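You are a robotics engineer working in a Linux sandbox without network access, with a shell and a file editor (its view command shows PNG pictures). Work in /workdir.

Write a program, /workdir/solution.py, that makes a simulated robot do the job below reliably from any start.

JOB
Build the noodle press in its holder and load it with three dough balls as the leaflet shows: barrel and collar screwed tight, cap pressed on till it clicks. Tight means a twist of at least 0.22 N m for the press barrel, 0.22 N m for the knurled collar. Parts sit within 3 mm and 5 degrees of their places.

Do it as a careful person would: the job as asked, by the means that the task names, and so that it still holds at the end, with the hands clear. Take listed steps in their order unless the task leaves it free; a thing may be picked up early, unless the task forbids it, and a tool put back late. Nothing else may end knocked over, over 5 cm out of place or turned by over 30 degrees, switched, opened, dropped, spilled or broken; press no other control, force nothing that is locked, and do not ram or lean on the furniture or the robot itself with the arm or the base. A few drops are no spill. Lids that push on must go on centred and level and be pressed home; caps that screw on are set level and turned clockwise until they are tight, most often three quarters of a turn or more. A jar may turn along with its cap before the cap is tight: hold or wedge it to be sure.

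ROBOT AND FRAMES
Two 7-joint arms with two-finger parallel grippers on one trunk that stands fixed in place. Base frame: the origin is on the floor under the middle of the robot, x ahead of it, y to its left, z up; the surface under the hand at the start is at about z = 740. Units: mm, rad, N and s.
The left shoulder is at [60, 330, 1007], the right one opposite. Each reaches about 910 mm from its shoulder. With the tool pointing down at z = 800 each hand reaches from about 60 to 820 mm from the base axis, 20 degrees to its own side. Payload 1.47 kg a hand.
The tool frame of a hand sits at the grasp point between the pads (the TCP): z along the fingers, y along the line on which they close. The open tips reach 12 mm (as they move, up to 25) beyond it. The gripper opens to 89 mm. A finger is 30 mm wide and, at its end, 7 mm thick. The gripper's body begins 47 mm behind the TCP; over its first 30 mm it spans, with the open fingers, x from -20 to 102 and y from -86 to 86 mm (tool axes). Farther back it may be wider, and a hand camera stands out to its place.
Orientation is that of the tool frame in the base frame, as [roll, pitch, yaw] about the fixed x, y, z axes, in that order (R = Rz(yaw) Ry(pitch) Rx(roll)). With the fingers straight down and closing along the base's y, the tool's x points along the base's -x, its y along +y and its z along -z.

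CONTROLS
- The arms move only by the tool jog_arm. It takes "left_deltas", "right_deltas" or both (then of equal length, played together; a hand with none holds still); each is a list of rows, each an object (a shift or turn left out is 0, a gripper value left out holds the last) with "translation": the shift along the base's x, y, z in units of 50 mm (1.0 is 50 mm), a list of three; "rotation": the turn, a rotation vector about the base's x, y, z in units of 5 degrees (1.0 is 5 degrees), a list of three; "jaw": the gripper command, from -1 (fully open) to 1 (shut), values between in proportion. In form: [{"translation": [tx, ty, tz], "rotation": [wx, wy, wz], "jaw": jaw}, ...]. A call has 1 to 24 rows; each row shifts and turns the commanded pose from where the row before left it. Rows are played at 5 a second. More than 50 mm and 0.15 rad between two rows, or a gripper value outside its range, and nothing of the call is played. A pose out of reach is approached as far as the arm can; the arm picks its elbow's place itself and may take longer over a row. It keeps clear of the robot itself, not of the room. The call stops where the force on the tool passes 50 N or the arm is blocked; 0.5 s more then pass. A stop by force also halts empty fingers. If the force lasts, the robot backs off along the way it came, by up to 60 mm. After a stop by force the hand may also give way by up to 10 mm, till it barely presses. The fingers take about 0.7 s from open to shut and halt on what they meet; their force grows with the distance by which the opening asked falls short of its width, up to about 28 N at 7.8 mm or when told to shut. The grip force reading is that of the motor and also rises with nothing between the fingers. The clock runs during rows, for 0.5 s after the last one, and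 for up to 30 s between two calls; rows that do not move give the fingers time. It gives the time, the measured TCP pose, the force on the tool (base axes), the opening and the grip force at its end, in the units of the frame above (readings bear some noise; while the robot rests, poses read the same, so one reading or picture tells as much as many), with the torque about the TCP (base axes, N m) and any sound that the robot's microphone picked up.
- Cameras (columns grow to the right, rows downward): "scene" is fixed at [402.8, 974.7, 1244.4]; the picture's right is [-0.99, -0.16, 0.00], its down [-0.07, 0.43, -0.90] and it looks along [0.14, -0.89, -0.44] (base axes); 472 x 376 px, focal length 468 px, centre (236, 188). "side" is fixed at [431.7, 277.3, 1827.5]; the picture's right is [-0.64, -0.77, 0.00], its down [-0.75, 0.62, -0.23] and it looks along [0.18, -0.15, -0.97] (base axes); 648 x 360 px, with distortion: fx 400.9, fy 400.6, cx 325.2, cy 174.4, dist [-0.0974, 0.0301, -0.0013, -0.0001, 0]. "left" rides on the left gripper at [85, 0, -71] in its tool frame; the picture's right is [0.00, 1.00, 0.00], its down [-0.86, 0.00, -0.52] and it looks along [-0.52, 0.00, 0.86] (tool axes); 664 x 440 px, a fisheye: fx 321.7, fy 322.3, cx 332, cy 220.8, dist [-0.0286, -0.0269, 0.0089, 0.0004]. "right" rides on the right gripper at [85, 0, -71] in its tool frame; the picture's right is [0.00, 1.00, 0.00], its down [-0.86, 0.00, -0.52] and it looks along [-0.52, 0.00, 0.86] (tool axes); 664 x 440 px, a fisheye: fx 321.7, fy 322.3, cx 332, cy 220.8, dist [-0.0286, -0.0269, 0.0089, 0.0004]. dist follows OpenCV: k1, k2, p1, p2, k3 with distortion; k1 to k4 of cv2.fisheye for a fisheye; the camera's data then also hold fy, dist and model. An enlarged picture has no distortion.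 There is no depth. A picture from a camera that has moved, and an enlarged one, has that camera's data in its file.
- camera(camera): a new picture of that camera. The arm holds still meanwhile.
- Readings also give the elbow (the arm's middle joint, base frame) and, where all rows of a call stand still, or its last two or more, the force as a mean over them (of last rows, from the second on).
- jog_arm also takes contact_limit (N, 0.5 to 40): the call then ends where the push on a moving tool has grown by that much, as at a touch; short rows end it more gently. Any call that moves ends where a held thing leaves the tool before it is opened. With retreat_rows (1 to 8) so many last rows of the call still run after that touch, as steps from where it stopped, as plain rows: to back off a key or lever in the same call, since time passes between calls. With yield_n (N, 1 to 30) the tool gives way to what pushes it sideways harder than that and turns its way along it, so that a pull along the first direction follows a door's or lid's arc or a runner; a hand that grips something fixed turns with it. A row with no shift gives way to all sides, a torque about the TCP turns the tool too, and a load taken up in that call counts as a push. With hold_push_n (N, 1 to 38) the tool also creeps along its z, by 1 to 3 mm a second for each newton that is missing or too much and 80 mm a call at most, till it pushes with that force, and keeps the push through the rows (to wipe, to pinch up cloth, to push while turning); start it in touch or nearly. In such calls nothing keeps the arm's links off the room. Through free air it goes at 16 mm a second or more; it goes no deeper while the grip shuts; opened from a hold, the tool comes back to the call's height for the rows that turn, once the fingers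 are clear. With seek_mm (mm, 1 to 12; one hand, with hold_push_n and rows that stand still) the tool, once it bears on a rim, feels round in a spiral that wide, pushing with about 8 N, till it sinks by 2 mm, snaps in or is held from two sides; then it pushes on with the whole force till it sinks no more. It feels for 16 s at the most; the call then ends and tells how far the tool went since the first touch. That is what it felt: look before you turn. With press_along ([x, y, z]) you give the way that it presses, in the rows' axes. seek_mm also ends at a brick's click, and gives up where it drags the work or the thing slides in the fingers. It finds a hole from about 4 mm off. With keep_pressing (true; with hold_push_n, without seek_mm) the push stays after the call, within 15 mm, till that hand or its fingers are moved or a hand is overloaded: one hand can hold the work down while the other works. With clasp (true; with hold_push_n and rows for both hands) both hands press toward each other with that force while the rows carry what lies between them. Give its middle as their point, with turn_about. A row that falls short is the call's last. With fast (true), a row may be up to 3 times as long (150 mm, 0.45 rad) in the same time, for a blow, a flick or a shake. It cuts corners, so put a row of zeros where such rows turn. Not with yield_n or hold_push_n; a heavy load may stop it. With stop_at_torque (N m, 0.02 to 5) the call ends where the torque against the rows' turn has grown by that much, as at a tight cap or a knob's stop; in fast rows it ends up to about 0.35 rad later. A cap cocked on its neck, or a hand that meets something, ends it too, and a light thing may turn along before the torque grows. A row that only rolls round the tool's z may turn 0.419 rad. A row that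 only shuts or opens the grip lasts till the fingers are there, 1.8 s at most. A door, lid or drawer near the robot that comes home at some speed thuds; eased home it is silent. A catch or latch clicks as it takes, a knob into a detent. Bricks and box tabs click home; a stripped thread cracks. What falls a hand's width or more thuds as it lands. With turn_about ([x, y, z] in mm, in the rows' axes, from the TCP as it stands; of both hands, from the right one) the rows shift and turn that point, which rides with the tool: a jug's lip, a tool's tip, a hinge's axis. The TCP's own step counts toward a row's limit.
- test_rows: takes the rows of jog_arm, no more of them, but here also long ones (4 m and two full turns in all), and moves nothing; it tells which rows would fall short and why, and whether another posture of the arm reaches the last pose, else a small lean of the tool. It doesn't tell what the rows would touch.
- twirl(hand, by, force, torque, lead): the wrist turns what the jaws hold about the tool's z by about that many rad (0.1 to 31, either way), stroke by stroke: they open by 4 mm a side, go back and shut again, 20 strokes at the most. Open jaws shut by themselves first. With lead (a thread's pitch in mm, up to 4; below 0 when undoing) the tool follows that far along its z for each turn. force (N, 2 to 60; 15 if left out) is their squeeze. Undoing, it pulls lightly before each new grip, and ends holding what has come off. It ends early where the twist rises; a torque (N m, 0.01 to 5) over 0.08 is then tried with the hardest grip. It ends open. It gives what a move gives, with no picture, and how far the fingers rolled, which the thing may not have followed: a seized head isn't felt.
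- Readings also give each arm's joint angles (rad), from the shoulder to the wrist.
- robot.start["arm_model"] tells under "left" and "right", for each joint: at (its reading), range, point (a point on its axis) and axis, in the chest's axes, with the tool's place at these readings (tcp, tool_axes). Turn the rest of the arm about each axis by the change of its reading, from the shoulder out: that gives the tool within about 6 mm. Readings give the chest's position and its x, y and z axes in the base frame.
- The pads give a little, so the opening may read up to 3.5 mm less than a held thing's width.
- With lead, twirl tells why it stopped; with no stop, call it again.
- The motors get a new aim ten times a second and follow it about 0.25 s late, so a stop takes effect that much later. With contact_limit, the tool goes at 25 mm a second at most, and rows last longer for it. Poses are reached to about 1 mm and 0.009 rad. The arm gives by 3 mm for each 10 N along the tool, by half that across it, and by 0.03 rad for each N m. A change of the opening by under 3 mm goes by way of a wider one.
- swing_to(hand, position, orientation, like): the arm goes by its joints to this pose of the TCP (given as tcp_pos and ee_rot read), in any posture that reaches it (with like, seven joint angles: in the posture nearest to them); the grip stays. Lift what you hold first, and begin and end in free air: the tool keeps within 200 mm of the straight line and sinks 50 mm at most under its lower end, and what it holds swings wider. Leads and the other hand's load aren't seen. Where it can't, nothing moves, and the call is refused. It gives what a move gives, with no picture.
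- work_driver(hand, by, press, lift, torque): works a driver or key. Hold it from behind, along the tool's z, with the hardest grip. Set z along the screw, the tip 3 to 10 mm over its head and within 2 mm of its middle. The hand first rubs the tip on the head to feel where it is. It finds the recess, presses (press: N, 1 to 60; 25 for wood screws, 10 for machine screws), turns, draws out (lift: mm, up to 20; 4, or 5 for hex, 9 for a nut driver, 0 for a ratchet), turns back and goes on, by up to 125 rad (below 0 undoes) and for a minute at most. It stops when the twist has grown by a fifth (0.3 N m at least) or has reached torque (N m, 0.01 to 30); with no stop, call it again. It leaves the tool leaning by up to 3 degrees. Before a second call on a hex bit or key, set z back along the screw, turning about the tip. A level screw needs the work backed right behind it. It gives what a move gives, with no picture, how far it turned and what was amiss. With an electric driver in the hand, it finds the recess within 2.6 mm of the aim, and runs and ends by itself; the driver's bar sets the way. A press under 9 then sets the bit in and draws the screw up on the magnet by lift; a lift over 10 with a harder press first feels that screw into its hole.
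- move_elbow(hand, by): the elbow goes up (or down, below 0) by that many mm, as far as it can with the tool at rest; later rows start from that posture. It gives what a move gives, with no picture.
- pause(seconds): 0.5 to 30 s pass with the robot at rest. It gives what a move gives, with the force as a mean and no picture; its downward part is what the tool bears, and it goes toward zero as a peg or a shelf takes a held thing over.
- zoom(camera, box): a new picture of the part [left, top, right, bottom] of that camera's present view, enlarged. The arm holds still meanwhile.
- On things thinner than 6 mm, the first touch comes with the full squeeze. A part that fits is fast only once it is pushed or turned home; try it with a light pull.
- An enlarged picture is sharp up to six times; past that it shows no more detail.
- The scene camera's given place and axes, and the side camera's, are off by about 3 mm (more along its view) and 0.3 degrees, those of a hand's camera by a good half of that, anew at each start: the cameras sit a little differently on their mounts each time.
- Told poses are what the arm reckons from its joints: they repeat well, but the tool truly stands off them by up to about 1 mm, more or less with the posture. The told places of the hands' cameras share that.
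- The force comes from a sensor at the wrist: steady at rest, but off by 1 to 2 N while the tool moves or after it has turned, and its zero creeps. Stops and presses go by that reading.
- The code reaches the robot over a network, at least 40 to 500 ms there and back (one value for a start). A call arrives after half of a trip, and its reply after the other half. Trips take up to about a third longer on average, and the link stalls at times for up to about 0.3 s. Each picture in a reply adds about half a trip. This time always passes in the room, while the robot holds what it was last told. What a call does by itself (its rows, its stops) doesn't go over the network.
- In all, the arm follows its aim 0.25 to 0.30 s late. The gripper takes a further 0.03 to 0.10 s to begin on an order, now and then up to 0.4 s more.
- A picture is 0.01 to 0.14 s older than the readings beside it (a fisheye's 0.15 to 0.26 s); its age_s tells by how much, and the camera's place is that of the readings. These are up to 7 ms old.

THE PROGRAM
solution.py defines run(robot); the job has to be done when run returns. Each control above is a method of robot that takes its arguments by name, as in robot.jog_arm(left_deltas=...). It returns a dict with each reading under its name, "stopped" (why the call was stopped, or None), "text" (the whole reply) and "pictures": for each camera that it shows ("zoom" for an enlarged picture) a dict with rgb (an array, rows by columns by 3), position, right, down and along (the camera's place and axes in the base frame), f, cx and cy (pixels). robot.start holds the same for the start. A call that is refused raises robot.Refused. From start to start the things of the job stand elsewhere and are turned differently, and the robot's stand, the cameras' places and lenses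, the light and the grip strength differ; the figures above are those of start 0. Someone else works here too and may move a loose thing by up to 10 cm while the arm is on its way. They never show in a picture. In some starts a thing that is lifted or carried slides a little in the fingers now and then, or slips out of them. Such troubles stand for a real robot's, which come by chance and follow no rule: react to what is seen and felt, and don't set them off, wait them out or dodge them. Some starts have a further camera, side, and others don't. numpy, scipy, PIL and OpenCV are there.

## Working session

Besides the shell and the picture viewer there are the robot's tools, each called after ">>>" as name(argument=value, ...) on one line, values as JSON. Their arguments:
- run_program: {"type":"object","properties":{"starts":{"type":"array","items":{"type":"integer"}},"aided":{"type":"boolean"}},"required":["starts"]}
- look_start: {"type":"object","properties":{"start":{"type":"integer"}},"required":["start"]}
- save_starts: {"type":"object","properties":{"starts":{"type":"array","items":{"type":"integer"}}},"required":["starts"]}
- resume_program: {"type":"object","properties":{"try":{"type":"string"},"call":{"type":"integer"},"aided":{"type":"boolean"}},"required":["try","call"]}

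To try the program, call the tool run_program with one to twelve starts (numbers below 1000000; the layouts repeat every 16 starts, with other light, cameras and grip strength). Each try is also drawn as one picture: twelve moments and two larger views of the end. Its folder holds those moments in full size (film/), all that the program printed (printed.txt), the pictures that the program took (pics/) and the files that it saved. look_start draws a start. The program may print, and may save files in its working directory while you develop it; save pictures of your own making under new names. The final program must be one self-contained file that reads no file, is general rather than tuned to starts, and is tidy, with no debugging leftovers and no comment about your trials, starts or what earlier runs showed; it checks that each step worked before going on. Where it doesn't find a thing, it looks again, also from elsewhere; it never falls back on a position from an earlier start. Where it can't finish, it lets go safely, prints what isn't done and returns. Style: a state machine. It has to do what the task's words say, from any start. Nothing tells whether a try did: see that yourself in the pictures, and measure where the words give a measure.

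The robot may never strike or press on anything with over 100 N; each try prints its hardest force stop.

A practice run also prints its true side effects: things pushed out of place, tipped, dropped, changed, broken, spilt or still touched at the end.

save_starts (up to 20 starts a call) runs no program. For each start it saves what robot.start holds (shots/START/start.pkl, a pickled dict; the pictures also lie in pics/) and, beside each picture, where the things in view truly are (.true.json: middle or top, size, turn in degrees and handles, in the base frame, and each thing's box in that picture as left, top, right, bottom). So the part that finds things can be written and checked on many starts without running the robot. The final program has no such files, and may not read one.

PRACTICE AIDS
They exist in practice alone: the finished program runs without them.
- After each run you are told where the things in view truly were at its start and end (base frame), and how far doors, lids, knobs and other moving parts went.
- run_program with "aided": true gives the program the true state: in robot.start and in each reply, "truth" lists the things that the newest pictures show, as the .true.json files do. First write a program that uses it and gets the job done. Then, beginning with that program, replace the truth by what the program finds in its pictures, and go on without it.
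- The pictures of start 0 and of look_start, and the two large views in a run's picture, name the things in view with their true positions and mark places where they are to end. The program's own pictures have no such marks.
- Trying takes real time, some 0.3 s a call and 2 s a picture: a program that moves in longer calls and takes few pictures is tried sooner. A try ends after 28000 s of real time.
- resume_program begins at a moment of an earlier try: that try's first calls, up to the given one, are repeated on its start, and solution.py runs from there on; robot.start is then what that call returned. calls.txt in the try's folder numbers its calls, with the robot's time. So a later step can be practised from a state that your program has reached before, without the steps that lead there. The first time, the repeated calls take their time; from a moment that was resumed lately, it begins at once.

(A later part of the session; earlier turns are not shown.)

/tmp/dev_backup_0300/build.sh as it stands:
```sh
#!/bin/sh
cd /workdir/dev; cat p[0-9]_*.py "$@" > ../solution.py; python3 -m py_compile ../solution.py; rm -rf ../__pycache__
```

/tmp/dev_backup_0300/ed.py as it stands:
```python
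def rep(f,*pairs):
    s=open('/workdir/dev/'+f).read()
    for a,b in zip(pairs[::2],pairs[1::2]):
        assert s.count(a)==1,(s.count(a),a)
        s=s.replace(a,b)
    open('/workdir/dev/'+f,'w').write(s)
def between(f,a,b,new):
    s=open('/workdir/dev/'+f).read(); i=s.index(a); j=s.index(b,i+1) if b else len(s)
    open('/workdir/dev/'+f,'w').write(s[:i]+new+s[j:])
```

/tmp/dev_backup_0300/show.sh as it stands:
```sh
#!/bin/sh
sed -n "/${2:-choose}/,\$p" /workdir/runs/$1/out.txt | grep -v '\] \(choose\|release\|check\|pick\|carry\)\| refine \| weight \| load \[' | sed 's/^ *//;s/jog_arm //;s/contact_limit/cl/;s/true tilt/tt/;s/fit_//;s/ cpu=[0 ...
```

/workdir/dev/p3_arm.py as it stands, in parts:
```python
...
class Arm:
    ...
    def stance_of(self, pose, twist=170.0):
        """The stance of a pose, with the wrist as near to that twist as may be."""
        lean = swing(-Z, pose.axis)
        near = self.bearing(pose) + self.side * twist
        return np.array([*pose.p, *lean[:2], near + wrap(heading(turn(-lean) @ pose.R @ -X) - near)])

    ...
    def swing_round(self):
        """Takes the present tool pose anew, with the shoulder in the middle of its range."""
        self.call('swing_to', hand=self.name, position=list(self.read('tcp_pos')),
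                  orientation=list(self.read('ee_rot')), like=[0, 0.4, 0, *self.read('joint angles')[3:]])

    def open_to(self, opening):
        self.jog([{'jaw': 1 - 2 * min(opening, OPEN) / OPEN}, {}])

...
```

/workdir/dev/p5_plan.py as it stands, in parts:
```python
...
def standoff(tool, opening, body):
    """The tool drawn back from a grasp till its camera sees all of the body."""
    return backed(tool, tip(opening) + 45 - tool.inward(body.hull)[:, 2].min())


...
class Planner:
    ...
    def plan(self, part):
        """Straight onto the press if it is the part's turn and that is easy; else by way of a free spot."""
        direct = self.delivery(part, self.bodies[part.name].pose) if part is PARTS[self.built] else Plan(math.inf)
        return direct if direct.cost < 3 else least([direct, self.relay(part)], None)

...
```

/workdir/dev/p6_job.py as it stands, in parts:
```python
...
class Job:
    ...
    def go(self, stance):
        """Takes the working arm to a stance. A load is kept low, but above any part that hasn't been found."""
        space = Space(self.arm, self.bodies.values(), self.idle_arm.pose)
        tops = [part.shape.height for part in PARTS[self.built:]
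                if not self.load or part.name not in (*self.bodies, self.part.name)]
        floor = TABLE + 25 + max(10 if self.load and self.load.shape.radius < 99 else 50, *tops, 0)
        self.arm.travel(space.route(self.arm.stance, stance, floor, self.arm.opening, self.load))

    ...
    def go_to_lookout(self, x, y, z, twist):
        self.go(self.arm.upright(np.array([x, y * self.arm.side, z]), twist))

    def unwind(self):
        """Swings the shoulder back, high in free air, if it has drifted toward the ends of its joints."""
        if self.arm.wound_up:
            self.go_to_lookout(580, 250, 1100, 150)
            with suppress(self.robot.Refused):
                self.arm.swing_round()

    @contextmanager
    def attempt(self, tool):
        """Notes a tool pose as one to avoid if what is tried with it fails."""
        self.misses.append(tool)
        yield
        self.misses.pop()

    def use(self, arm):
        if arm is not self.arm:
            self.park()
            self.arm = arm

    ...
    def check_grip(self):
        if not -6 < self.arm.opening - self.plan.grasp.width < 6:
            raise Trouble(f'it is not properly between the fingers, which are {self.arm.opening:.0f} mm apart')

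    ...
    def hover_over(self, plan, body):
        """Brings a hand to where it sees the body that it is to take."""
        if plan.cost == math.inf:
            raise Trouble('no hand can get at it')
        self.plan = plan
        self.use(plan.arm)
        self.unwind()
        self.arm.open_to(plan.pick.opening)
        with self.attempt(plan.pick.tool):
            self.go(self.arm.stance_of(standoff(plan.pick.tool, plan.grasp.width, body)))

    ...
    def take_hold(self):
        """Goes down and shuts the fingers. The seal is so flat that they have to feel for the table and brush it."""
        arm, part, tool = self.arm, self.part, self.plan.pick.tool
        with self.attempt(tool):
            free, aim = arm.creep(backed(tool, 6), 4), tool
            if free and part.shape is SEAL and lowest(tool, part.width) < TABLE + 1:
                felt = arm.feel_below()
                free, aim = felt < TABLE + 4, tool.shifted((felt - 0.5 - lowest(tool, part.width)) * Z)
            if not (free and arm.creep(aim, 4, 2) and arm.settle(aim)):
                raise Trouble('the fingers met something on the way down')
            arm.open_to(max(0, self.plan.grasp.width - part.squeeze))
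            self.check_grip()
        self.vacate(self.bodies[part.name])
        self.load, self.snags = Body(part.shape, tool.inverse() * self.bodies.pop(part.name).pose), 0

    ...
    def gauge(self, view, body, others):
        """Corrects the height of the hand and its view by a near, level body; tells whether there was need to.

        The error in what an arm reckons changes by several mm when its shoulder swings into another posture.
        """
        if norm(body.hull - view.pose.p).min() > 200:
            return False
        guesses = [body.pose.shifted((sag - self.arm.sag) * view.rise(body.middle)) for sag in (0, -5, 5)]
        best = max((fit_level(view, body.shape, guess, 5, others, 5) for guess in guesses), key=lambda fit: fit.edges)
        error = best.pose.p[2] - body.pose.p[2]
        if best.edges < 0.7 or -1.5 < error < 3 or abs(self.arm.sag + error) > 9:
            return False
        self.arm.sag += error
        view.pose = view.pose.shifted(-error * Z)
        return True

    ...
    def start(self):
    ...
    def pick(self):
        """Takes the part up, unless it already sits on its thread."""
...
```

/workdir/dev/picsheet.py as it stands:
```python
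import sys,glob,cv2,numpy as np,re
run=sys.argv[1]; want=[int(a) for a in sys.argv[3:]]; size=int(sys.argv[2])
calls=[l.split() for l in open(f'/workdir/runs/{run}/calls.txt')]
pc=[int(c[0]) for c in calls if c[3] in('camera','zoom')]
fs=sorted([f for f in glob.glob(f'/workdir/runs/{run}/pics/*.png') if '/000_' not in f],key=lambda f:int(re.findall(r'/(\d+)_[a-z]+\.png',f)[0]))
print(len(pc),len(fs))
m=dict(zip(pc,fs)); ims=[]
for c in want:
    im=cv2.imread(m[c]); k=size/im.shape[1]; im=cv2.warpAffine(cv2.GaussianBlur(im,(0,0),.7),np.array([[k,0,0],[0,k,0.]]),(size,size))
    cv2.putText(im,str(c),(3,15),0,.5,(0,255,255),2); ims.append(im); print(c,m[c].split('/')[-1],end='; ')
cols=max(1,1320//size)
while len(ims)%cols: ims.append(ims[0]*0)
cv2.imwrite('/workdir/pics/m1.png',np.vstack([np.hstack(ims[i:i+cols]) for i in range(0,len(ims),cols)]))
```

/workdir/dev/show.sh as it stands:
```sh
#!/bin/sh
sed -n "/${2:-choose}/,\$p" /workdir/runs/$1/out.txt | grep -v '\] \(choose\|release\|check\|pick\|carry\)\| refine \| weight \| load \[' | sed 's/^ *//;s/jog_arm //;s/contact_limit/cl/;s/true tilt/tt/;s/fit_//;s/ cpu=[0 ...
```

```bash
cd /workdir/runs; for r in 054_* 056_*; do echo "$r: $(grep -E '\] (pick|insert) |swing_to' $r/out.txt | sed -E 's/.*swing_to.*/SW/; s/.*\] (p|i)[a-z]* (....)?.* q (.) \[ *([-0-9.]+) +([-0-9.]+) +([-0-9.]+)\]/\1\3(\4,\5,\6)/' | tr '\n' ' ')"; done; python3 - <<'E'
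import pickle
s=pickle.load(open('/workdir/shots/0/start.pkl','rb'))
for h in('left','right'): print(s['arm_model'][h])
E
```

```text
054_start60: pl(0.1,-0.0,0.3) il(0.2,0.6,0.4) pr(-1.2,-0.8,1.8) ir(-1.7,-0.9,1.9) SW pr(0.9,0.9,-0.1) ir(0.8,0.5,-0.3) pl(-0.3,-0.1,0.4) il(0.1,0.6,0.6) pl(0.1,0.9,0.3) il(0.2,0.3,0.4) il(0.2,0.3,0.4) pr(1.2,-0.2,-0.9) ir(1.2,0.4,-0.9) pr(0.7,0.7,0.3) ir(0.5,0.6,0.2) pr(0.0,0.1,-0.1) ir(0.3,0.3,0.2) pr(0.4,0.3,0.2) ir(0.3,0.3,0.1) pr(0.1,0.2,-0.0) ir(0.3,0.3,0.2) pr(0.1,0.9,0.1) ir(0.3,0.2,0.3) pr(0.1,1.0,-0.1) ir(0.4,0.5,0.3) 
054_start63: SW pl(0.2,0.1,0.2) il(0.3,0.5,0.2) pl(0.0,0.2,-0.1) il(0.2,0.6,0.3) pl(-0.0,0.1,0.2) pl(0.1,0.1,0.5) il(0.1,0.6,0.4) pl(0.0,0.2,0.3) il(0.2,0.4,0.4) SW pr(0.5,0.5,-0.2) pl(0.2,0.9,-0.1) il(0.5,0.2,0.0) pr(0.2,0.3,0.5) ir(0.1,0.5,0.5) pr(-0.0,0.4,0.0) ir(0.3,0.4,0.3) pr(0.3,0.4,0.5) ir(0.4,0.7,0.3) pr(0.2,0.6,-0.1) ir(0.4,0.6,0.3) pl(0.6,0.6,0.3) il(0.3,0.3,0.2) pr(0.3,1.1,-0.2) ir(0.7,0.3,-0.2) pr(0.6,0.6,-0.5) ir(0.7,0.4,-0.2) 
054_start64: SW pl(0.1,0.2,-0.3) il(0.4,0.5,-0.1) pl(0.1,0.1,-0.2) il(0.5,0.5,-0.2) pl(0.1,0.5,0.1) il(0.4,0.5,-0.1) pl(0.6,0.2,-0.1) il(0.5,0.4,-0.2) pr(0.1,1.0,0.7) pl(0.2,0.9,-0.1) pl(0.0,0.3,-0.2) pl(0.0,0.3,-0.2) il(0.3,0.3,0.0) pr(0.1,0.8,0.3) pl(0.7,0.8,0.3) il(0.3,0.4,-0.1) pl(-0.0,0.3,0.5) il(0.1,0.4,0.3) pl(0.0,0.2,0.3) il(0.1,0.4,0.2) pr(-0.1,0.4,0.4) ir(0.1,0.7,0.8) pl(-0.2,0.4,0.9) il(-0.0,0.6,0.6) pr(-0.1,1.0,0.3) ir(0.2,0.5,0.5) pl(0.1,0.5,0.7) il(-0.1,0.4,0.4) 
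054_start65: pr(-1.9,-1.2,2.1) pl(0.0,0.5,0.7) il(0.0,0.8,0.7) pl(-0.5,-0.2,0.6) il(-0.1,0.6,0.7) pl(-0.5,0.4,0.6) pl(-0.3,0.3,0.5) pl(-0.3,0.3,0.5) il(0.0,0.5,0.5) SW pr(0.4,0.2,0.6) pr(0.4,0.2,0.5) ir(0.2,0.5,0.4) pr(0.1,0.3,0.3) pl(0.0,0.9,0.1) pl(0.1,0.9,-0.2) il(0.5,0.3,0.2) il(0.4,0.3,0.2) pl(0.6,0.6,0.4) il(0.3,0.4,0.2) pl(0.3,0.4,0.4) il(0.3,0.6,0.3) pr(0.1,-0.0,0.1) ir(0.3,0.4,0.3) pr(0.2,0.4,-0.0) ir(0.3,0.4,0.3) pr(0.3,0.1,0.3) ir(0.3,0.4,0.3) pr(0.1,0.9,0.3) ir(0.2,0.3,0.4) pr(0.1,0.4,-0.1) ir(0.4,0.4,0.3) 
054_start66: pl(-0.3,0.3,0.5) il(-0.0,0.5,0.4) pl(-0.0,0.4,0.4) il(-0.1,0.5,0.5) pl(-0.5,0.4,0.4) il(-0.1,0.5,0.4) pl(-0.5,-0.0,0.2) il(-0.1,0.4,0.5) pl(-0.0,1.1,0.3) il(-0.0,0.3,0.4) il(-0.1,0.3,0.4) pl(-0.2,0.2,0.2) il(-0.0,0.3,0.3) pl(0.3,0.2,0.4) il(0.1,0.4,0.2) SW pr(0.1,0.7,0.2) ir(0.6,0.6,0.0) pl(0.2,0.4,0.6) il(0.1,0.6,0.3) pl(0.1,0.2,0.4) il(0.0,0.4,0.3) pl(0.0,0.4,0.6) il(0.0,0.4,0.3) pr(0.4,1.0,-0.5) ir(0.9,0.5,-0.5) pl(0.2,0.4,0.7) il(-0.1,0.4,0.6) 
054_start67: pr(0.6,0.3,0.1) pr(0.6,0.5,0.1) ir(0.4,0.3,-0.1) pr(0.6,0.7,0.1) ir(0.2,0.4,0.1) pr(0.5,0.9,0.2) ir(0.2,0.3,0.1) SW pl(-0.0,0.1,0.3) pr(0.7,0.9,0.4) ir(0.1,0.3,0.2) pr(0.3,0.5,-0.1) pl(0.3,0.9,-0.1) il(0.7,0.4,-0.0) il(0.6,0.4,0.0) pr(-0.0,0.0,0.4) ir(-0.0,0.2,0.4) pl(0.9,0.8,0.3) il(0.6,0.8,0.3) pr(-0.1,-0.0,0.2) ir(0.0,0.2,0.3) pr(-0.2,0.6,-0.1) ir(0.1,0.2,0.3) pr(-0.0,-0.3,0.2) ir(0.1,0.4,0.3) pr(-0.1,0.8,0.3) ir(-0.0,0.6,0.4) pr(-0.1,0.7,-0.0) ir(0.2,0.4,0.3) 
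056_start101: pl(-0.4,0.1,0.7) il(0.2,1.1,0.8) pl(-0.2,0.2,0.7) il(-0.0,0.8,0.7) pl(0.1,0.7,0.1) il(-0.0,1.1,0.9) pl(-0.2,0.4,0.6) il(0.0,0.6,0.7) pr(-1.9,-1.0,1.8) pl(0.2,1.0,0.0) il(0.4,0.3,0.2) pl(0.6,0.3,0.2) il(0.4,0.5,0.2) SW pr(0.3,0.6,-0.1) ir(0.7,0.3,-0.3) pr(0.7,0.2,-0.6) ir(0.8,0.4,-0.4) pr(0.3,0.6,-0.3) ir(0.8,0.4,-0.4) pl(0.3,0.3,0.6) il(0.4,0.6,0.5) il(0.4,0.6,0.5) pr(3.0,-1.1,-2.3) ir(2.7,-0.4,-2.0) SW pr(-0.2,0.4,0.2) ir(0.1,0.3,0.4) 
056_start102: pl(-0.6,0.3,0.9) il(-0.2,0.6,0.6) pl(-0.8,0.0,0.7) il(-0.3,0.6,0.7) pl(-0.5,0.6,0.4) pl(-0.5,0.4,0.7) pl(-0.5,0.6,0.5) il(-0.3,0.6,0.7) pl(-0.5,-0.3,0.7) il(-0.3,0.5,0.7) pl(-0.2,0.8,0.4) SW pr(-2.2,-1.1,2.2) pl(0.1,1.0,-0.1) pl(0.0,0.1,-0.2) il(0.3,0.3,0.0) pl(0.6,0.5,0.3) il(0.4,0.4,-0.1) pl(0.0,0.3,-0.0) il(0.2,0.4,0.2) SW pr(-0.2,0.9,0.4) ir(0.4,0.6,0.3) pl(0.7,0.5,-0.1) il(0.7,0.4,-0.5) pr(0.2,0.5,-0.1) ir(0.6,0.5,0.0) pr(0.2,1.0,-0.2) pl(1.1,0.3,-0.3) il(0.8,0.3,-0.5) pl(0.8,0.4,-0.3) il(0.7,0.4,-0.5) 
056_start104: pl(0.1,0.3,0.1) il(-0.1,0.5,0.3) pl(-1.1,-0.3,0.9) il(-0.5,0.6,0.9) pl(-1.0,0.7,1.0) il(-0.5,0.7,0.9) pl(-0.6,0.7,0.9) il(-0.6,0.5,0.9) pl(0.3,0.8,0.3) pl(-0.1,0.9,0.2) pl(-0.5,0.4,0.2) il(-0.1,0.2,0.4) SW pl(0.3,0.1,0.0) il(0.2,0.3,0.0) pr(-2.0,-0.7,2.5) ir(-2.2,-0.7,2.6) pl(0.0,0.1,0.6) il(-0.1,0.3,0.4) pl(-0.2,0.4,0.6) il(-0.1,0.3,0.4) pl(0.1,0.3,0.6) il(-0.1,0.3,0.4) SW pr(0.0,1.1,0.4) pl(-0.0,0.3,0.5) il(-0.1,0.2,0.4) pr(-0.0,0.5,0.3) ir(0.3,0.6,0.5) 
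{'at': [1.01997, -0.63198, -0.56235, 2.13873, -0.32079, 1.55788, -2.58693], 'range': [[-3.05433, 3.05433], [-2.02458, 2.05949], [-3.05433, 3.05433], [-0.05236, 3.15905], [-3.05433, 3.05433], [-1.65806, 3.10669], [-3.05433, 3.05433]], 'point': [[60.0, 330.0, 0.0], [60.0, 330.0, 0.0], [-30.6, 477.5, 236.4], [12.0, 461.6, 262.6], [316.9, 301.8, 331.8], [316.9, 301.8, 331.8], [381.6, 261.8, 234.9]], 'axis': [[0.0, 0.0, -1.0], [0.8521, 0.5233, 0.0], [0.3092, -0.5034, -0.8069], [0.4957, 0.8093, -0.315], [-0.8505, 0.5259, 0.0127], [0.5259, 0.8505, 0.0004], [-0.0004, -0.0002, 1.0]], 'slides': [False, False, False, False, False, False, False], 'tcp': [381.7, 261.8, 85.1], 'tool_axes': [[-1.0, -0.0009, -0.0004], [-0.0009, 1.0, 0.0002], [0.0004, 0.0002, -1.0]]}
{'at': [0.65869, -0.12147, 0.06702, 1.8675, 0.0082, 1.39504, -2.41798], 'range': [[-3.05433, 3.05433], [-2.02458, 2.05949], [-3.05433, 3.05433], [-0.05236, 3.15905], [-3.05433, 3.05433], [-1.65806, 3.10669], [-3.05433, 3.05433]], 'point': [[60.0, -330.0, 0.0], [60.0, -330.0, 0.0], [31.9, -351.7, 290.8], [70.9, -317.1, 297.2], [333.3, -84.3, 313.7], [333.3, -84.3, 313.7], [390.3, -34.0, 216.7]], 'axis': [[0.0, 0.0, 1.0], [-0.6121, 0.7908, 0.0], [-0.0958, -0.0741, 0.9926], [-0.6633, 0.7483, -0.0081], [0.7378, 0.6521, -0.1746], [-0.6622, 0.7493, 0.0], [0.0001, 0.0001, -1.0]], 'slides': [False, False, False, False, False, False, False], 'tcp': [390.3, -34.0, 66.9], 'tool_axes': [[-1.0, -0.0003, -0.0001], [-0.0003, 1.0, 0.0001], [0.0001, 0.0001, -1.0]]}
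```

>>> resume_program(try="055_start101", call=375)

```text
start 101: the program ran to its end; ended at 763 s after 0 calls; force stops 0; side effects: np collar is still touched; picture: runs/059_start101/film.png
truly, at the start (base frame, mm): six-sided die ring middle [473.0, 233.0, 757.0], turned -69.0 degrees; seven-hole die middle [461.0, 123.0, 747.0], turned 60.0 degrees; rubber seal middle [632.0, 270.0, 749.0], turned 75.0 degrees; dark handle yoke middle [735.0, 204.0, 749.0], turned -93.0 degrees; stiff dough ball middle [521.0, -266.0, 762.0], turned 48.0 degrees; stiff dough ball middle [592.0, -173.0, 754.0], turned -79.0 degrees; stiff dough ball middle [672.0, -318.0, 754.0], turned 88.0 degrees; plunger peg middle [525.0, -28.0, 792.0], turned 146.0 degrees; pale plunger bar middle [738.0, -185.0, 748.0], turned -87.0 degrees; press barrel middle [576.0, 121.0, 803.0], turned -129.0 degrees; knurled collar middle [426.0, -27.0, 747.0], turned 38.0 degrees; plunger cap middle [589.0, -353.0, 750.0], turned 114.0 degrees
truly, at the end (base frame, mm): six-sided die ring middle [595.0, -30.0, 771.0], turned 150.0 degrees; rubber seal middle [595.0, -30.0, 776.0], turned 64.0 degrees; dark handle yoke middle [595.0, -29.0, 880.0], turned -88.0 degrees; stiff dough ball middle [521.0, -266.0, 762.0], turned 48.0 degrees; stiff dough ball middle [649.0, -240.0, 754.0], turned -35.0 degrees; stiff dough ball middle [672.0, -318.0, 754.0], turned 88.0 degrees; plunger peg middle [525.0, -28.0, 793.0], turned 146.0 degrees; pale plunger bar middle [738.0, -185.0, 748.0], turned -87.0 degrees; press barrel middle [595.0, -30.0, 842.0], turned -168.0 degrees; knurled collar middle [455.0, -43.0, 747.0], turned -4.0 degrees; plunger cap middle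 [589.0, -353.0, 750.0], turned 114.0 degrees
t: 763.4
left_tcp_pos: [270.2, 450.9, 1057.9]
left_ee_rot: [-3.136, -0.003, -2.094]
left_contact_force: [0.1, 0.3, -0.1]
left_mean force: [0.1, 0.05, -0.11]
left_moment: [-0.04, 0.03, 0.01]
left_opening: 86.5
left_gripper_force: 0.1
left_joint angles: [0.138, -0.929, -0.401, 2.429, -0.311, 1.597, -2.215]
left_elbow: [-141.2, 379.1, 1221.0]
right_tcp_pos: [431.3, -25.2, 779.4]
right_ee_rot: [-3.142, -0.014, 0.522]
right_contact_force: [-0.1, 0.8, 11.3]
right_mean force: [0.21, -0.39, 9.18]
right_moment: [-0.03, -0.07, 0.04]
right_opening: 0.0
right_gripper_force: 21.1
right_joint angles: [0.602, 0.337, 0.084, 2.215, -0.054, 0.578, 0.206]
right_elbow: [178.0, -243.0, 1266.1]
right joints allow a turn about the tool's z of: [3.665, -4.014]
chest position: [-0.2, 0.1, 1007.1]
chest axes: [[1.0, 0.0, 0.0002], [0.0, 1.0, 0.0], [-0.0002, 0.0, 1.0]]
```

```bash
cd /workdir/dev; python3 - <<'E'
from ed import *
rep('p6_job.py',
'''        """Swings the shoulder back, high in free air, if it has drifted toward the ends of its joints."""
        if self.arm.wound_up:
            self.go_to_lookout(580, 250, 1100, 150)
            with suppress(self.robot.Refused):
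                self.arm.swing_round()
''',
'''        """Swings the shoulder back, high in free air, if it has drifted toward the ends of its joints."""
        if self.arm.wound_up:
            self.go_to_lookout(580, 250, 1100, 150)
            with suppress(self.robot.Refused):
                self.arm.swing_round()

    def go_unwound(self, stance):
        """Takes the empty hand to a stance, and does so anew if the shoulder winds up on the way."""
        for _ in range(2):
            self.unwind()
            self.go(stance)
            if not self.arm.wound_up:
                break
''',
'''        self.use(plan.arm)
        self.unwind()
''','''        self.use(plan.arm)
''',
'''            self.go(self.arm.stance_of(standoff(plan.pick.tool, plan.grasp.width, body)))''',
'''            self.go_unwound(self.arm.stance_of(standoff(plan.pick.tool, plan.grasp.width, body)))''',
'''        """Goes down and shuts the fingers. The seal is so flat that they have to feel for the table and brush it."""
''',
'''        """Goes down and shuts the fingers: in two steps, since empty ones would reach into the table as they shut.

        The seal is so flat that they have to feel for the table and brush it.
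        """
''',
'''            arm.open_to(max(0, self.plan.grasp.width - part.squeeze))
            self.check_grip()
''',
'''            for squeeze in sorted({min(8, part.squeeze), part.squeeze}):
                arm.open_to(max(0, self.plan.grasp.width - squeeze))
                self.check_grip()
''',
'-1.5 < error < 3 or','-1.5 < error < 1.8 or')
E
./build.sh dbg.py; ls ../pics | head -50
```

```text
all_left.png
all_right.png
all_scene.png
all_side.png
leaf.png
m1.png
m2.png
```

>>> run_program(starts=[68,69,70,71,72,73], aided=true)

```text
start 68: the program ran to its end; ended at 1180 s after 469 calls; force stops 0; side effects: none; picture: runs/060_start68/film.png
truly, at the start (base frame, mm): six-sided die ring middle [423.0, 229.0, 757.0], turned 78.0 degrees; seven-hole die middle [509.0, 292.0, 747.0], turned 159.0 degrees; rubber seal middle [641.0, 358.0, 748.0], turned 91.0 degrees; dark handle yoke middle [764.0, 310.0, 749.0], turned -91.0 degrees; stiff dough ball middle [540.0, -281.0, 754.0], turned -26.0 degrees; stiff dough ball middle [487.0, 32.0, 754.0], turned -16.0 degrees; stiff dough ball middle [732.0, -71.0, 754.0], turned 52.0 degrees; plunger peg middle [527.0, 88.0, 792.0], turned 178.0 degrees; pale plunger bar middle [798.0, -155.0, 748.0], turned -88.0 degrees; press barrel middle [672.0, 248.0, 803.0], turned 117.0 degrees; knurled collar middle [688.0, -246.0, 747.0], turned 105.0 degrees; plunger cap middle [725.0, 88.0, 750.0], turned 37.0 degrees
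truly, at the end (base frame, mm): six-sided die ring middle [645.0, 70.0, 771.0], turned 30.0 degrees; seven-hole die middle [646.0, 70.0, 789.0], turned 90.0 degrees; rubber seal middle [645.0, 69.0, 776.0], turned -43.0 degrees; dark handle yoke middle [645.0, 69.0, 880.0], turned -90.0 degrees; stiff dough ball middle [645.0, 74.0, 836.0], turned -69.0 degrees; stiff dough ball middle [646.0, 65.0, 862.0], turned 19.0 degrees; stiff dough ball middle [645.0, 65.0, 810.0], turned 37.0 degrees; plunger peg middle [645.0, 72.0, 928.0], turned -91.0 degrees; pale plunger bar middle [644.0, 74.0, 959.0], turned -90.0 degrees; press barrel middle [645.0, 70.0, 842.0], turned 108.0 degrees; knurled collar middle [645.0, 70.0, 896.0], turned 137.0 degrees; plunger cap middle [644.0, 75.0, 978.0], turned 143.0 degrees
die: it is not properly between the fingers, which are 31 mm apart
The press is built and loaded.

start 69: the program ran to its end; ended at 1508 s after 614 calls; force stops 0; side effects: none; picture: runs/060_start69/film.png
truly, at the start (base frame, mm): six-sided die ring middle [473.0, 233.0, 757.0], turned -69.0 degrees; seven-hole die middle [461.0, 123.0, 747.0], turned 59.0 degrees; rubber seal middle [632.0, 270.0, 749.0], turned 75.0 degrees; dark handle yoke middle [735.0, 204.0, 749.0], turned -93.0 degrees; stiff dough ball middle [521.0, -266.0, 762.0], turned 48.0 degrees; stiff dough ball middle [592.0, -173.0, 754.0], turned -79.0 degrees; stiff dough ball middle [672.0, -318.0, 754.0], turned 88.0 degrees; plunger peg middle [525.0, -28.0, 792.0], turned 146.0 degrees; pale plunger bar middle [738.0, -185.0, 748.0], turned -87.0 degrees; press barrel middle [576.0, 121.0, 803.0], turned -129.0 degrees; knurled collar middle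 [426.0, -27.0, 747.0], turned 38.0 degrees; plunger cap middle [589.0, -353.0, 750.0], turned 113.0 degrees
truly, at the end (base frame, mm): six-sided die ring middle [595.0, -30.0, 771.0], turned 152.0 degrees; seven-hole die middle [595.0, -30.0, 789.0], turned 32.0 degrees; rubber seal middle [595.0, -30.0, 776.0], turned -135.0 degrees; dark handle yoke middle [595.0, -30.0, 880.0], turned -90.0 degrees; stiff dough ball middle [600.0, -31.0, 810.0], turned 89.0 degrees; stiff dough ball middle [599.0, -32.0, 862.0], turned -67.0 degrees; stiff dough ball middle [591.0, -28.0, 836.0], turned -86.0 degrees; plunger peg middle [593.0, -29.0, 928.0], turned -143.0 degrees; pale plunger bar middle [592.0, -28.0, 959.0], turned -89.0 degrees; press barrel middle [595.0, -30.0, 842.0], turned -161.0 degrees; knurled collar middle [595.0, -30.0, 896.0], turned -12.0 degrees; plunger cap middle [591.0, -28.0, 978.0], turned -141.0 degrees
die: the left arm stopped on its way: stopped in row 13 (left hand): the held thing left the tool; the commanded pose is now the measured one
die: it touched something above the press
yoke: the left arm stopped on its way: stopped in row 9 (left hand): the held thing left the tool; the commanded pose is now the measured one
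peg: it is not properly between the fingers, which are 12 mm apart
peg: the left arm stopped as it drew back: stopped in row 6 (left hand): the held thing left the tool; the commanded pose is now the measured one
The press is built and loaded.

start 70: the program ran to its end; ended at 1235 s after 583 calls; force stops 0; side effects: none; picture: runs/060_start70/film.png
truly, at the start (base frame, mm): six-sided die ring middle [536.0, 211.0, 757.0], turned 171.0 degrees; seven-hole die middle [454.0, 367.0, 747.0], turned 46.0 degrees; rubber seal middle [625.0, 366.0, 742.0], turned 89.0 degrees; dark handle yoke middle [787.0, 358.0, 749.0], turned -92.0 degrees; stiff dough ball middle [708.0, 277.0, 754.0], turned 23.0 degrees; stiff dough ball middle [680.0, -244.0, 754.0], turned 137.0 degrees; stiff dough ball middle [522.0, -6.0, 754.0], turned -61.0 degrees; plunger peg middle [685.0, -157.0, 792.0], turned 61.0 degrees; pale plunger bar middle [792.0, -32.0, 748.0], turned 80.0 degrees; press barrel middle [628.0, 282.0, 803.0], turned -75.0 degrees; knurled collar middle [436.0, -104.0, 747.0], turned 156.0 degrees; plunger cap middle [673.0, -50.0, 750.0], turned 7.0 degrees
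truly, at the end (base frame, mm): six-sided die ring middle [615.0, 118.0, 793.0], turned -55.0 degrees; seven-hole die middle [598.0, 114.0, 790.0], turned 103.0 degrees; rubber seal middle [611.0, 116.0, 792.0], turned 110.0 degrees; dark handle yoke middle [510.0, 96.0, 777.0], turned -77.0 degrees; stiff dough ball middle [564.0, 107.0, 780.0], turned 125.0 degrees; stiff dough ball middle [537.0, 101.0, 776.0], turned 34.0 degrees; stiff dough ball middle [510.0, 96.0, 771.0], turned -151.0 degrees; plunger peg middle [444.0, 91.0, 762.0], turned 104.0 degrees; pale plunger bar middle [411.0, 279.0, 748.0], turned 90.0 degrees; press barrel middle [547.0, 103.0, 782.0], turned -75.0 degrees; knurled collar middle [495.0, 93.0, 773.0], turned 22.0 degrees; plunger cap middle [571.0, 66.0, 750.0], turned 167.0 degrees
seal: the fingers met something on the way down
seal: the fingers met something on the way down
yoke: it has slid in the fingers
bar: the fingers met something on the way down
bar: the peg is not seen where it should be
bar: the peg is not seen where it should be
bar: the peg is not seen where it should be
bar: the peg is not seen where it should be
bar: the peg is not seen where it should be
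bar: the peg is not seen where it should be
bar: the peg is not seen where it should be
bar: the peg is not seen where it should be
bar: the peg is not seen where it should be
Not done: fitting the bar, fitting the cap.

start 71: the program ran to its end; ended at 918 s after 385 calls; force stops 0; side effects: none; picture: runs/060_start71/film.png
truly, at the start (base frame, mm): six-sided die ring middle [360.0, 261.0, 757.0], turned -122.0 degrees; seven-hole die middle [538.0, 302.0, 747.0], turned -98.0 degrees; rubber seal middle [588.0, 402.0, 749.0], turned 90.0 degrees; dark handle yoke middle [723.0, 233.0, 749.0], turned 88.0 degrees; stiff dough ball middle [441.0, -72.0, 754.0], turned 90.0 degrees; stiff dough ball middle [384.0, -212.0, 754.0], turned -37.0 degrees; stiff dough ball middle [526.0, 148.0, 754.0], turned -40.0 degrees; plunger peg middle [592.0, -210.0, 792.0], turned 120.0 degrees; pale plunger bar middle [688.0, -104.0, 748.0], turned -93.0 degrees; press barrel middle [626.0, 286.0, 803.0], turned -118.0 degrees; knurled collar middle [595.0, -60.0, 747.0], turned -111.0 degrees; plunger cap middle [464.0, 195.0, 750.0], turned -164.0 degrees
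truly, at the end (base frame, mm): six-sided die ring middle [595.0, 120.0, 771.0], turned -150.0 degrees; seven-hole die middle [595.0, 119.0, 789.0], turned 30.0 degrees; rubber seal middle [595.0, 120.0, 776.0], turned 44.0 degrees; dark handle yoke middle [595.0, 119.0, 880.0], turned 89.0 degrees; stiff dough ball middle [598.0, 123.0, 836.0], turned 173.0 degrees; stiff dough ball middle [592.0, 116.0, 862.0], turned -64.0 degrees; stiff dough ball middle [592.0, 116.0, 810.0], turned 69.0 degrees; plunger peg middle [596.0, 121.0, 928.0], turned 106.0 degrees; pale plunger bar middle [598.0, 123.0, 959.0], turned -90.0 degrees; press barrel middle [595.0, 120.0, 842.0], turned -128.0 degrees; knurled collar middle [595.0, 120.0, 896.0], turned -140.0 degrees; plunger cap middle [598.0, 124.0, 977.0], turned -119.0 degrees; purple lined steaming tray middle [580.0, -395.0, 765.0], turned -96.0 degrees
The press is built and loaded.

start 72: the program ran to its end; ended at 1473 s after 643 calls; force stops 0; side effects: none; picture: runs/060_start72/film.png
truly, at the start (base frame, mm): six-sided die ring middle [550.0, 242.0, 757.0], turned 115.0 degrees; seven-hole die middle [451.0, 365.0, 747.0], turned -150.0 degrees; rubber seal middle [604.0, 449.0, 742.0], turned 67.0 degrees; dark handle yoke middle [782.0, 373.0, 749.0], turned -93.0 degrees; stiff dough ball middle [679.0, -53.0, 754.0], turned 143.0 degrees; stiff dough ball middle [413.0, 98.0, 754.0], turned -177.0 degrees; stiff dough ball middle [528.0, 146.0, 754.0], turned -103.0 degrees; plunger peg middle [671.0, 39.0, 792.0], turned 179.0 degrees; pale plunger bar middle [782.0, -8.0, 748.0], turned -90.0 degrees; press barrel middle [684.0, 340.0, 803.0], turned -108.0 degrees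; knurled collar middle [447.0, 191.0, 747.0], turned -75.0 degrees; plunger cap middle [687.0, -131.0, 750.0], turned 108.0 degrees
truly, at the end (base frame, mm): six-sided die ring middle [645.0, 170.0, 771.0], turned 89.0 degrees; seven-hole die middle [645.0, 170.0, 789.0], turned 93.0 degrees; rubber seal middle [645.0, 169.0, 776.0], turned 65.0 degrees; dark handle yoke middle [645.0, 170.0, 880.0], turned 88.0 degrees; stiff dough ball middle [648.0, 166.0, 810.0], turned -171.0 degrees; stiff dough ball middle [641.0, 173.0, 836.0], turned -126.0 degrees; stiff dough ball middle [648.0, 167.0, 862.0], turned -12.0 degrees; plunger peg middle [643.0, 170.0, 928.0], turned -111.0 degrees; pale plunger bar middle [640.0, 171.0, 959.0], turned -90.0 degrees; press barrel middle [645.0, 170.0, 842.0], turned -106.0 degrees; knurled collar middle [645.0, 170.0, 896.0], turned -73.0 degrees; plunger cap middle [640.0, 171.0, 978.0], turned 137.0 degrees
seal: the left arm stopped on its way: stopped in row 11 (left hand): the held thing left the tool; the commanded pose is now the measured one
barrel: it is not properly between the fingers, which are 47 mm apart
yoke: the left arm stopped on its way: stopped in row 12 (left hand): the held thing left the tool; the commanded pose is now the measured one
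peg: the left arm stopped on its way: stopped in row 13 (left hand): the held thing left the tool; the commanded pose is now the measured one
bar: the left arm stopped as it drew back: stopped in row 6 (left hand): the held thing left the tool; the commanded pose is now the measured one
The press is built and loaded.

start 73: the program ran to its end; ended at 935 s after 415 calls; force stops 0; side effects: none; picture: runs/060_start73/film.png
truly, at the start (base frame, mm): six-sided die ring middle [558.0, 246.0, 757.0], turned -140.0 degrees; seven-hole die middle [617.0, 507.0, 747.0], turned -76.0 degrees; rubber seal middle [699.0, 431.0, 748.0], turned 75.0 degrees; dark handle yoke middle [837.0, 358.0, 749.0], turned -85.0 degrees; stiff dough ball middle [664.0, -10.0, 754.0], turned 119.0 degrees; stiff dough ball middle [583.0, 74.0, 754.0], turned 136.0 degrees; stiff dough ball middle [520.0, -121.0, 754.0], turned -27.0 degrees; plunger peg middle [563.0, -57.0, 792.0], turned -132.0 degrees; pale plunger bar middle [821.0, -82.0, 748.0], turned 79.0 degrees; press barrel middle [688.0, 307.0, 803.0], turned 75.0 degrees; knurled collar middle [489.0, 36.0, 747.0], turned -162.0 degrees; plunger cap middle [453.0, -195.0, 750.0], turned -141.0 degrees
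truly, at the end (base frame, mm): six-sided die ring middle [695.0, 121.0, 771.0], turned -150.0 degrees; seven-hole die middle [695.0, 121.0, 789.0], turned 149.0 degrees; rubber seal middle [695.0, 121.0, 776.0], turned 91.0 degrees; dark handle yoke middle [695.0, 120.0, 880.0], turned -90.0 degrees; stiff dough ball middle [698.0, 124.0, 810.0], turned 158.0 degrees; stiff dough ball middle [692.0, 117.0, 836.0], turned -8.0 degrees; stiff dough ball middle [697.0, 125.0, 862.0], turned -138.0 degrees; plunger peg middle [694.0, 119.0, 928.0], turned -88.0 degrees; pale plunger bar middle [693.0, 118.0, 959.0], turned 90.0 degrees; press barrel middle [695.0, 121.0, 842.0], turned 67.0 degrees; knurled collar middle [695.0, 121.0, 896.0], turned -113.0 degrees; plunger cap middle [692.0, 117.0, 978.0], turned -52.0 degrees
The press is built and loaded.
```

```bash
cd /workdir/dev; ./show.sh 060_start70 "approach peg" 230 | head -60
```

```text
[403 t=919] approach peg
#115 loose PEG [ 684.9 -157.3 792.5] tilt 0.0 yaw 0.0 e 0.84 c 0.65 err [-0.1 -0.3 0.5] tt 0 yaw 61.0
plan right cost 1.1 grasp 0.6 lean 15 twist 131 open 52 
#117 freely PEG [605.3 82.5 977.7] tilt 0.7 yaw -15.3 e 0.78 c 0.42 err [ 0.3 -0.5 -0.3] tt 1 yaw 46.0
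#118 level BARREL [646.1 119.1 842.5] tilt 0.0 yaw 89.8 e 0.78 c 1.00 err [ 1.1 -0.9 0.5] tt 0 yaw -99.0
[419 t=952] insert peg q r [ 1.2 0.7 -0.9]
425 {'cl': 4} [648.2, 120.2, 974.2] F [-0.9, 0.5, -0.6] w 35.7 touch
#120 freely PEG [646.7 119.5 954.4] tilt 0.2 yaw -15.7 e 0.79 c 0.36 err [ 0.7 -0.5 0.4] tt 0 yaw 45.0
427 {'hold_push_n': 6, 'seek_mm': 3} [647.4, 120.1, 948.6] F [-0.7, 0.4, 1.4] w 35.7 the right: [-0.8, 0.0, -26.4] stopped in row 3 (right hand): sank
428 {'cl': 4} [647.7, 119.7, 948.4] F [-0.1, 0.1, 1.7] w 35.7 touch
#121 freely PEG [646.5 120.2 928.2] tilt 2.1 yaw 89.8 e 0.83 c 0.68 err [ 0.5 -0.8 -0.8] tt 2 yaw 45.0
[432 t=974] accept peg q r [ 1.0 0.8 -0.8]
[432 t=974] approach bar
#122 loose BAR [793.2 -33.1 748.0] tilt 0.0 yaw 80.5 e 0.71 c 0.73 err [ 1.2 -1.1 0.0] tt 0 yaw 80.0
plan right cost 11.3 grasp 3.1 lean 30 twist 286 open 47 aside
436 {'cl': 4} [777.2, -134.5, 781.0] F [-0.2, 0.2, 0.2] w 47.3 touch
TROUBLE the fingers met something on the way down
[436 t=988] recover bar
[438 t=992] search bar
#123 loose BAR [782.5 -30.1 748.0] tilt 0.0 yaw 75.9 e 0.12 c 0.49 err [ -0.5 -57.1 -0.0] tt 0 yaw 81.0
#124 loose BAR [784.2 29.3 748.0] tilt 0.0 yaw 81.4 e 0.77 c 0.65 err [1.2 2.3 0.0] tt 0 yaw 81.0
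[441 t=992] approach bar
#125 loose BAR [782.9 26.2 748.0] tilt 0.0 yaw 81.3 e 0.88 c 0.79 err [-0.1 -0.8 -0.0] tt 0 yaw 81.0
plan right cost 8.8 grasp 3.1 lean 30 twist 110 open 47 aside
[454 t=1019] set_aside bar
457 {'cl': 4} [450.1, -97.6, 784.6] F [0.1, -0.6, 1.1] w 31.3 touch
#126 loose BAR [449.5 2.3 774.8] tilt 10.5 yaw 89.4 e 0.81 c 0.70 err [ 0.5 0.3 -0.2] tt 15 yaw 90.0
[461 t=1035] approach bar
#127 loose BAR [449.5 1.5 777.0] tilt 11.7 yaw 89.6 e 0.81 c 0.65 err [ 0.5 -0.5 2.0] tt 15 yaw 90.0
plan left cost 0.2 grasp 0.0 lean 0 twist 135 open 68 
[465 t=1046] approach bar
#128 loose BAR [449.4 4.9 772.8] tilt 14.1 yaw 89.3 e 0.84 c 0.73 err [ 0.4 2.9 -2.2] tt 15 yaw 90.0
plan left cost 0.2 grasp 0.0 lean 0 twist 136 open 68 
#130 freely BAR [ 585.7 161.2 1013.3] tilt 1.4 yaw 90.4 e 0.81 c 0.51 err [-0.3 0.2 2.3] tt 1 yaw 91.0
#131 peg_ PEG [644.6 116.7 928.4] tilt 4.3 yaw 89.9 e 0.04 c 0.07 err [200.6 25.7 166.4] tt 102 yaw 104.0
TROUBLE the peg is not seen where it should be
[476 t=1063] recover bar
#133 freely BAR [ 585.1 164.4 1009.5] tilt 0.2 yaw 89.8 e 0.82 c 0.52 err [ 0.1 -0.6 2.5] tt 1 yaw 90.0
#134 peg_ PEG [647.2 119.4 928.5] tilt 1.8 yaw 89.8 e 0.04 c 0.07 err [203.2 28.4 166.5] tt 102 yaw 104.0
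TROUBLE the peg is not seen where it should be
[480 t=1067] recover bar
[481 t=1070] set_aside bar
484 {'cl': 3} [369.7, 202.8, 763.2] F [-0.6, 0.2, -0.7] w 51.9 touch
#135 loose BAR [369.3 201.1 748.0] tilt 0.0 yaw 89.5 e 0.79 c 0.74 err [0.3 1.1 0.0] tt 0 yaw 90.0
[488 t=1082] approach bar
#136 loose BAR [368.8 201.2 748.0] tilt 0.0 yaw 89.5 e 0.79 c 0.75 err [-0.2 1.2 0.0] tt 0 yaw 90.0
plan left cost 0.1 grasp 0.0 lean 0 twist 112 open 68 
#138 freely BAR [ 584.9 163.3 1003.8] tilt 0.6 yaw 89.6 e 0.81 c 0.51 err [0.9 0.3 1.8] tt 0 yaw 90.0
#139 peg_ PEG [644.6 118.1 928.5] tilt 2.7 yaw 89.9 e 0.04 c 0.03 err [200.6 27.1 166.5] tt 102 yaw 104.0
TROUBLE the peg is not seen where it should be
[499 t=1099] recover bar
#141 freely BAR [ 585.5 162.9 1008.2] tilt 0.4 yaw 89.6 e 0.79 c 0.52 err [ 0.5 -0.1 2.2] tt 0 yaw 90.0
#142 peg_ PEG [647.8 121.3 928.4] tilt 4.2 yaw 89.9 e 0.04 c 0.07 err [203.8 30.3 166.4] tt 102 yaw 104.0
TROUBLE the peg is not seen where it should be
[503 t=1103] recover bar
[504 t=1107] set_aside bar
507 {'cl': 3} [410.1, 281.1, 770.5] F [-0.4, -0.3, 0.3] w 51.9 touch
#143 loose BAR [409.7 280.9 748.0] tilt 0.0 yaw 90.2 e 0.81 c 0.73 err [-0.3 0.9 0.0] tt 0 yaw 90.0
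[511 t=1118] approach bar
#144 loose BAR [409.9 280.9 748.0] tilt 0.0 yaw 90.1 e 0.79 c 0.70 err [-0.1 0.9 0.0] tt 0 yaw 90.0
```

View /workdir/runs/060_start70/film.png

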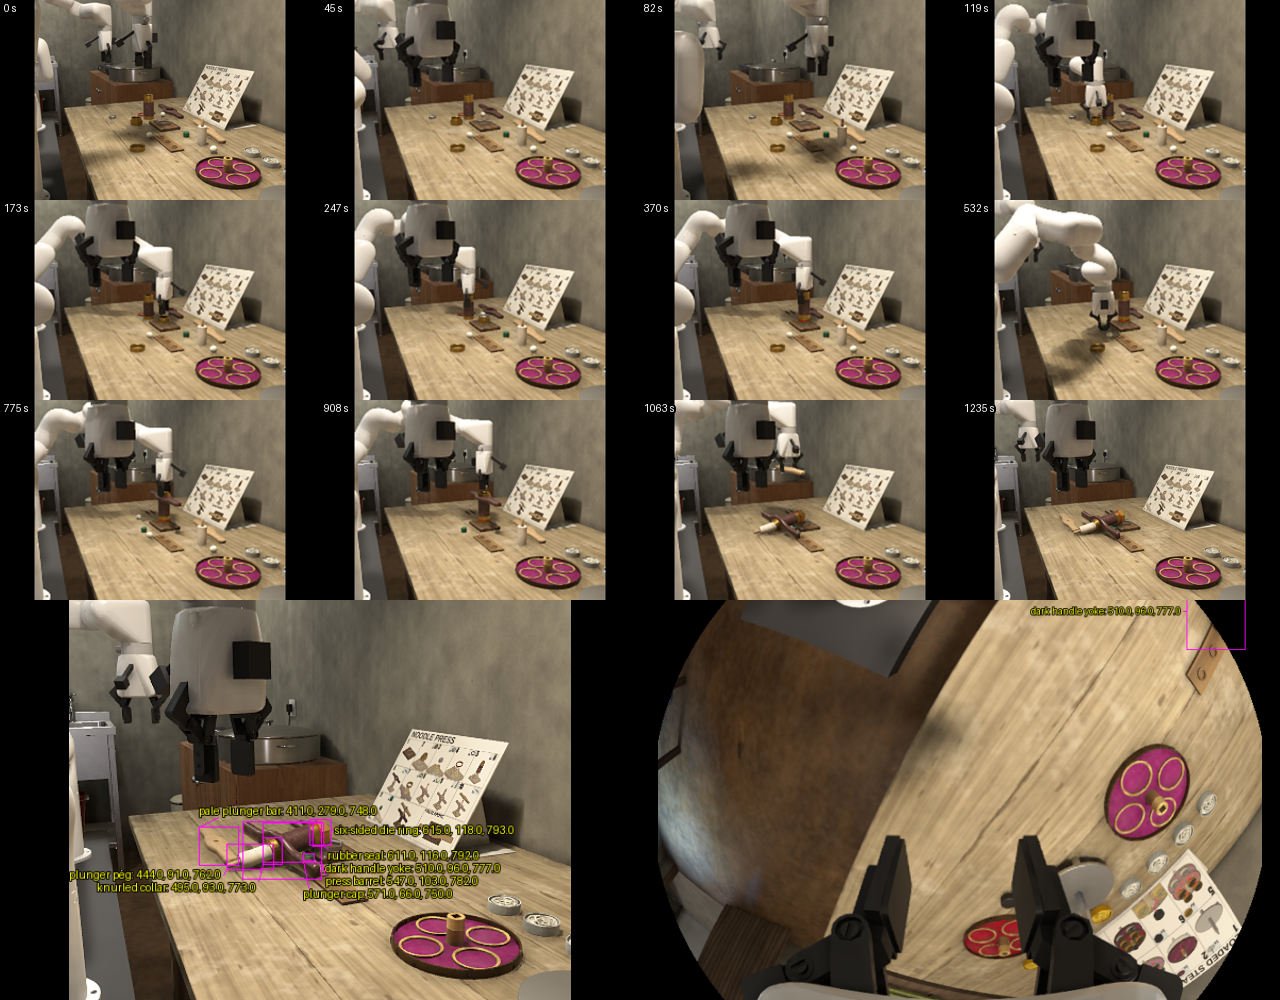

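```bash
cd /workdir/runs/060_start70; awk '$1>=430 && $1<466 {printf "%s:%.1f:%s ", $1,$2-p,substr($4,1,2)} {p=$2}' calls.txt; echo; sed -n '/^\[441/,/^\[461/p' out.txt | cut -c1-200; ls s4*.pkl; cd /workdir/dev; python3 picsheet.py 060_start70 440 $(awk '$1>=432 && $1<=462 && ($4=="zoom"||$4=="camera"){print $1}' ../runs/060_start70/calls.txt)
```

```text
430:3.2:jo 431:1.1:jo 432:0.1:zo 433:2.2:jo 434:5.8:jo 435:0.2:zo 436:5.3:jo 437:1.2:jo 438:3.1:jo 439:0.1:zo 440:1.3:ca 441:1.4:zo 442:3.2:jo 443:5.6:jo 444:0.8:jo 445:0.1:zo 446:5.1:jo 447:1.3:jo 448:0.8:jo 449:0.9:jo 450:0.9:jo 451:0.9:jo 452:1.8:jo 453:1.1:jo 454:1.8:jo 455:7.2:jo 456:1.9:jo 457:1.8:jo 458:1.2:jo 459:2.5:jo 460:1.1:jo 461:0.1:zo 462:4.8:jo 463:1.3:jo 464:5.1:jo 465:0.1:zo 
[441 t=992 cpu=140] choose bar
[441 t=992 cpu=141] approach bar
     #125 fit_loose BAR [782.9  26.2 748.0] tilt 0.0 yaw 81.3 e 0.88 c 0.79 err [-0.1 -0.8 -0.0] true tilt 0 yaw 81.0
     plan right cost 8.8 grasp 3.1 lean 30 twist 110 open 47 aside
[445 t=1004 cpu=142] pick bar q r [ 0.4  1.1 -0.6]
     weight [-0.3  0.2 -0.7] grip 27.4
[454 t=1019 cpu=142] set_aside bar
     457 jog_arm {'contact_limit': 4} [450.1, -97.6, 784.6] F [0.1, -0.6, 1.1] w 31.3 touch
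     #126 fit_loose BAR [449.5   2.3 774.8] tilt 10.5 yaw 89.4 e 0.81 c 0.70 err [ 0.5  0.3 -0.2] true tilt 15 yaw 90.0
[461 t=1035 cpu=145] choose bar
s403.pkl
s432.pkl
s436.pkl
s441.pkl
s461.pkl
s476.pkl
s480.pkl
s488.pkl
s499.pkl
143 143
432 484_zoom.png; 435 487_zoom.png; 439 491_zoom.png; 440 492_right.png; 441 493_zoom.png; 445 497_zoom.png; 461 514_zoom.png; 
```

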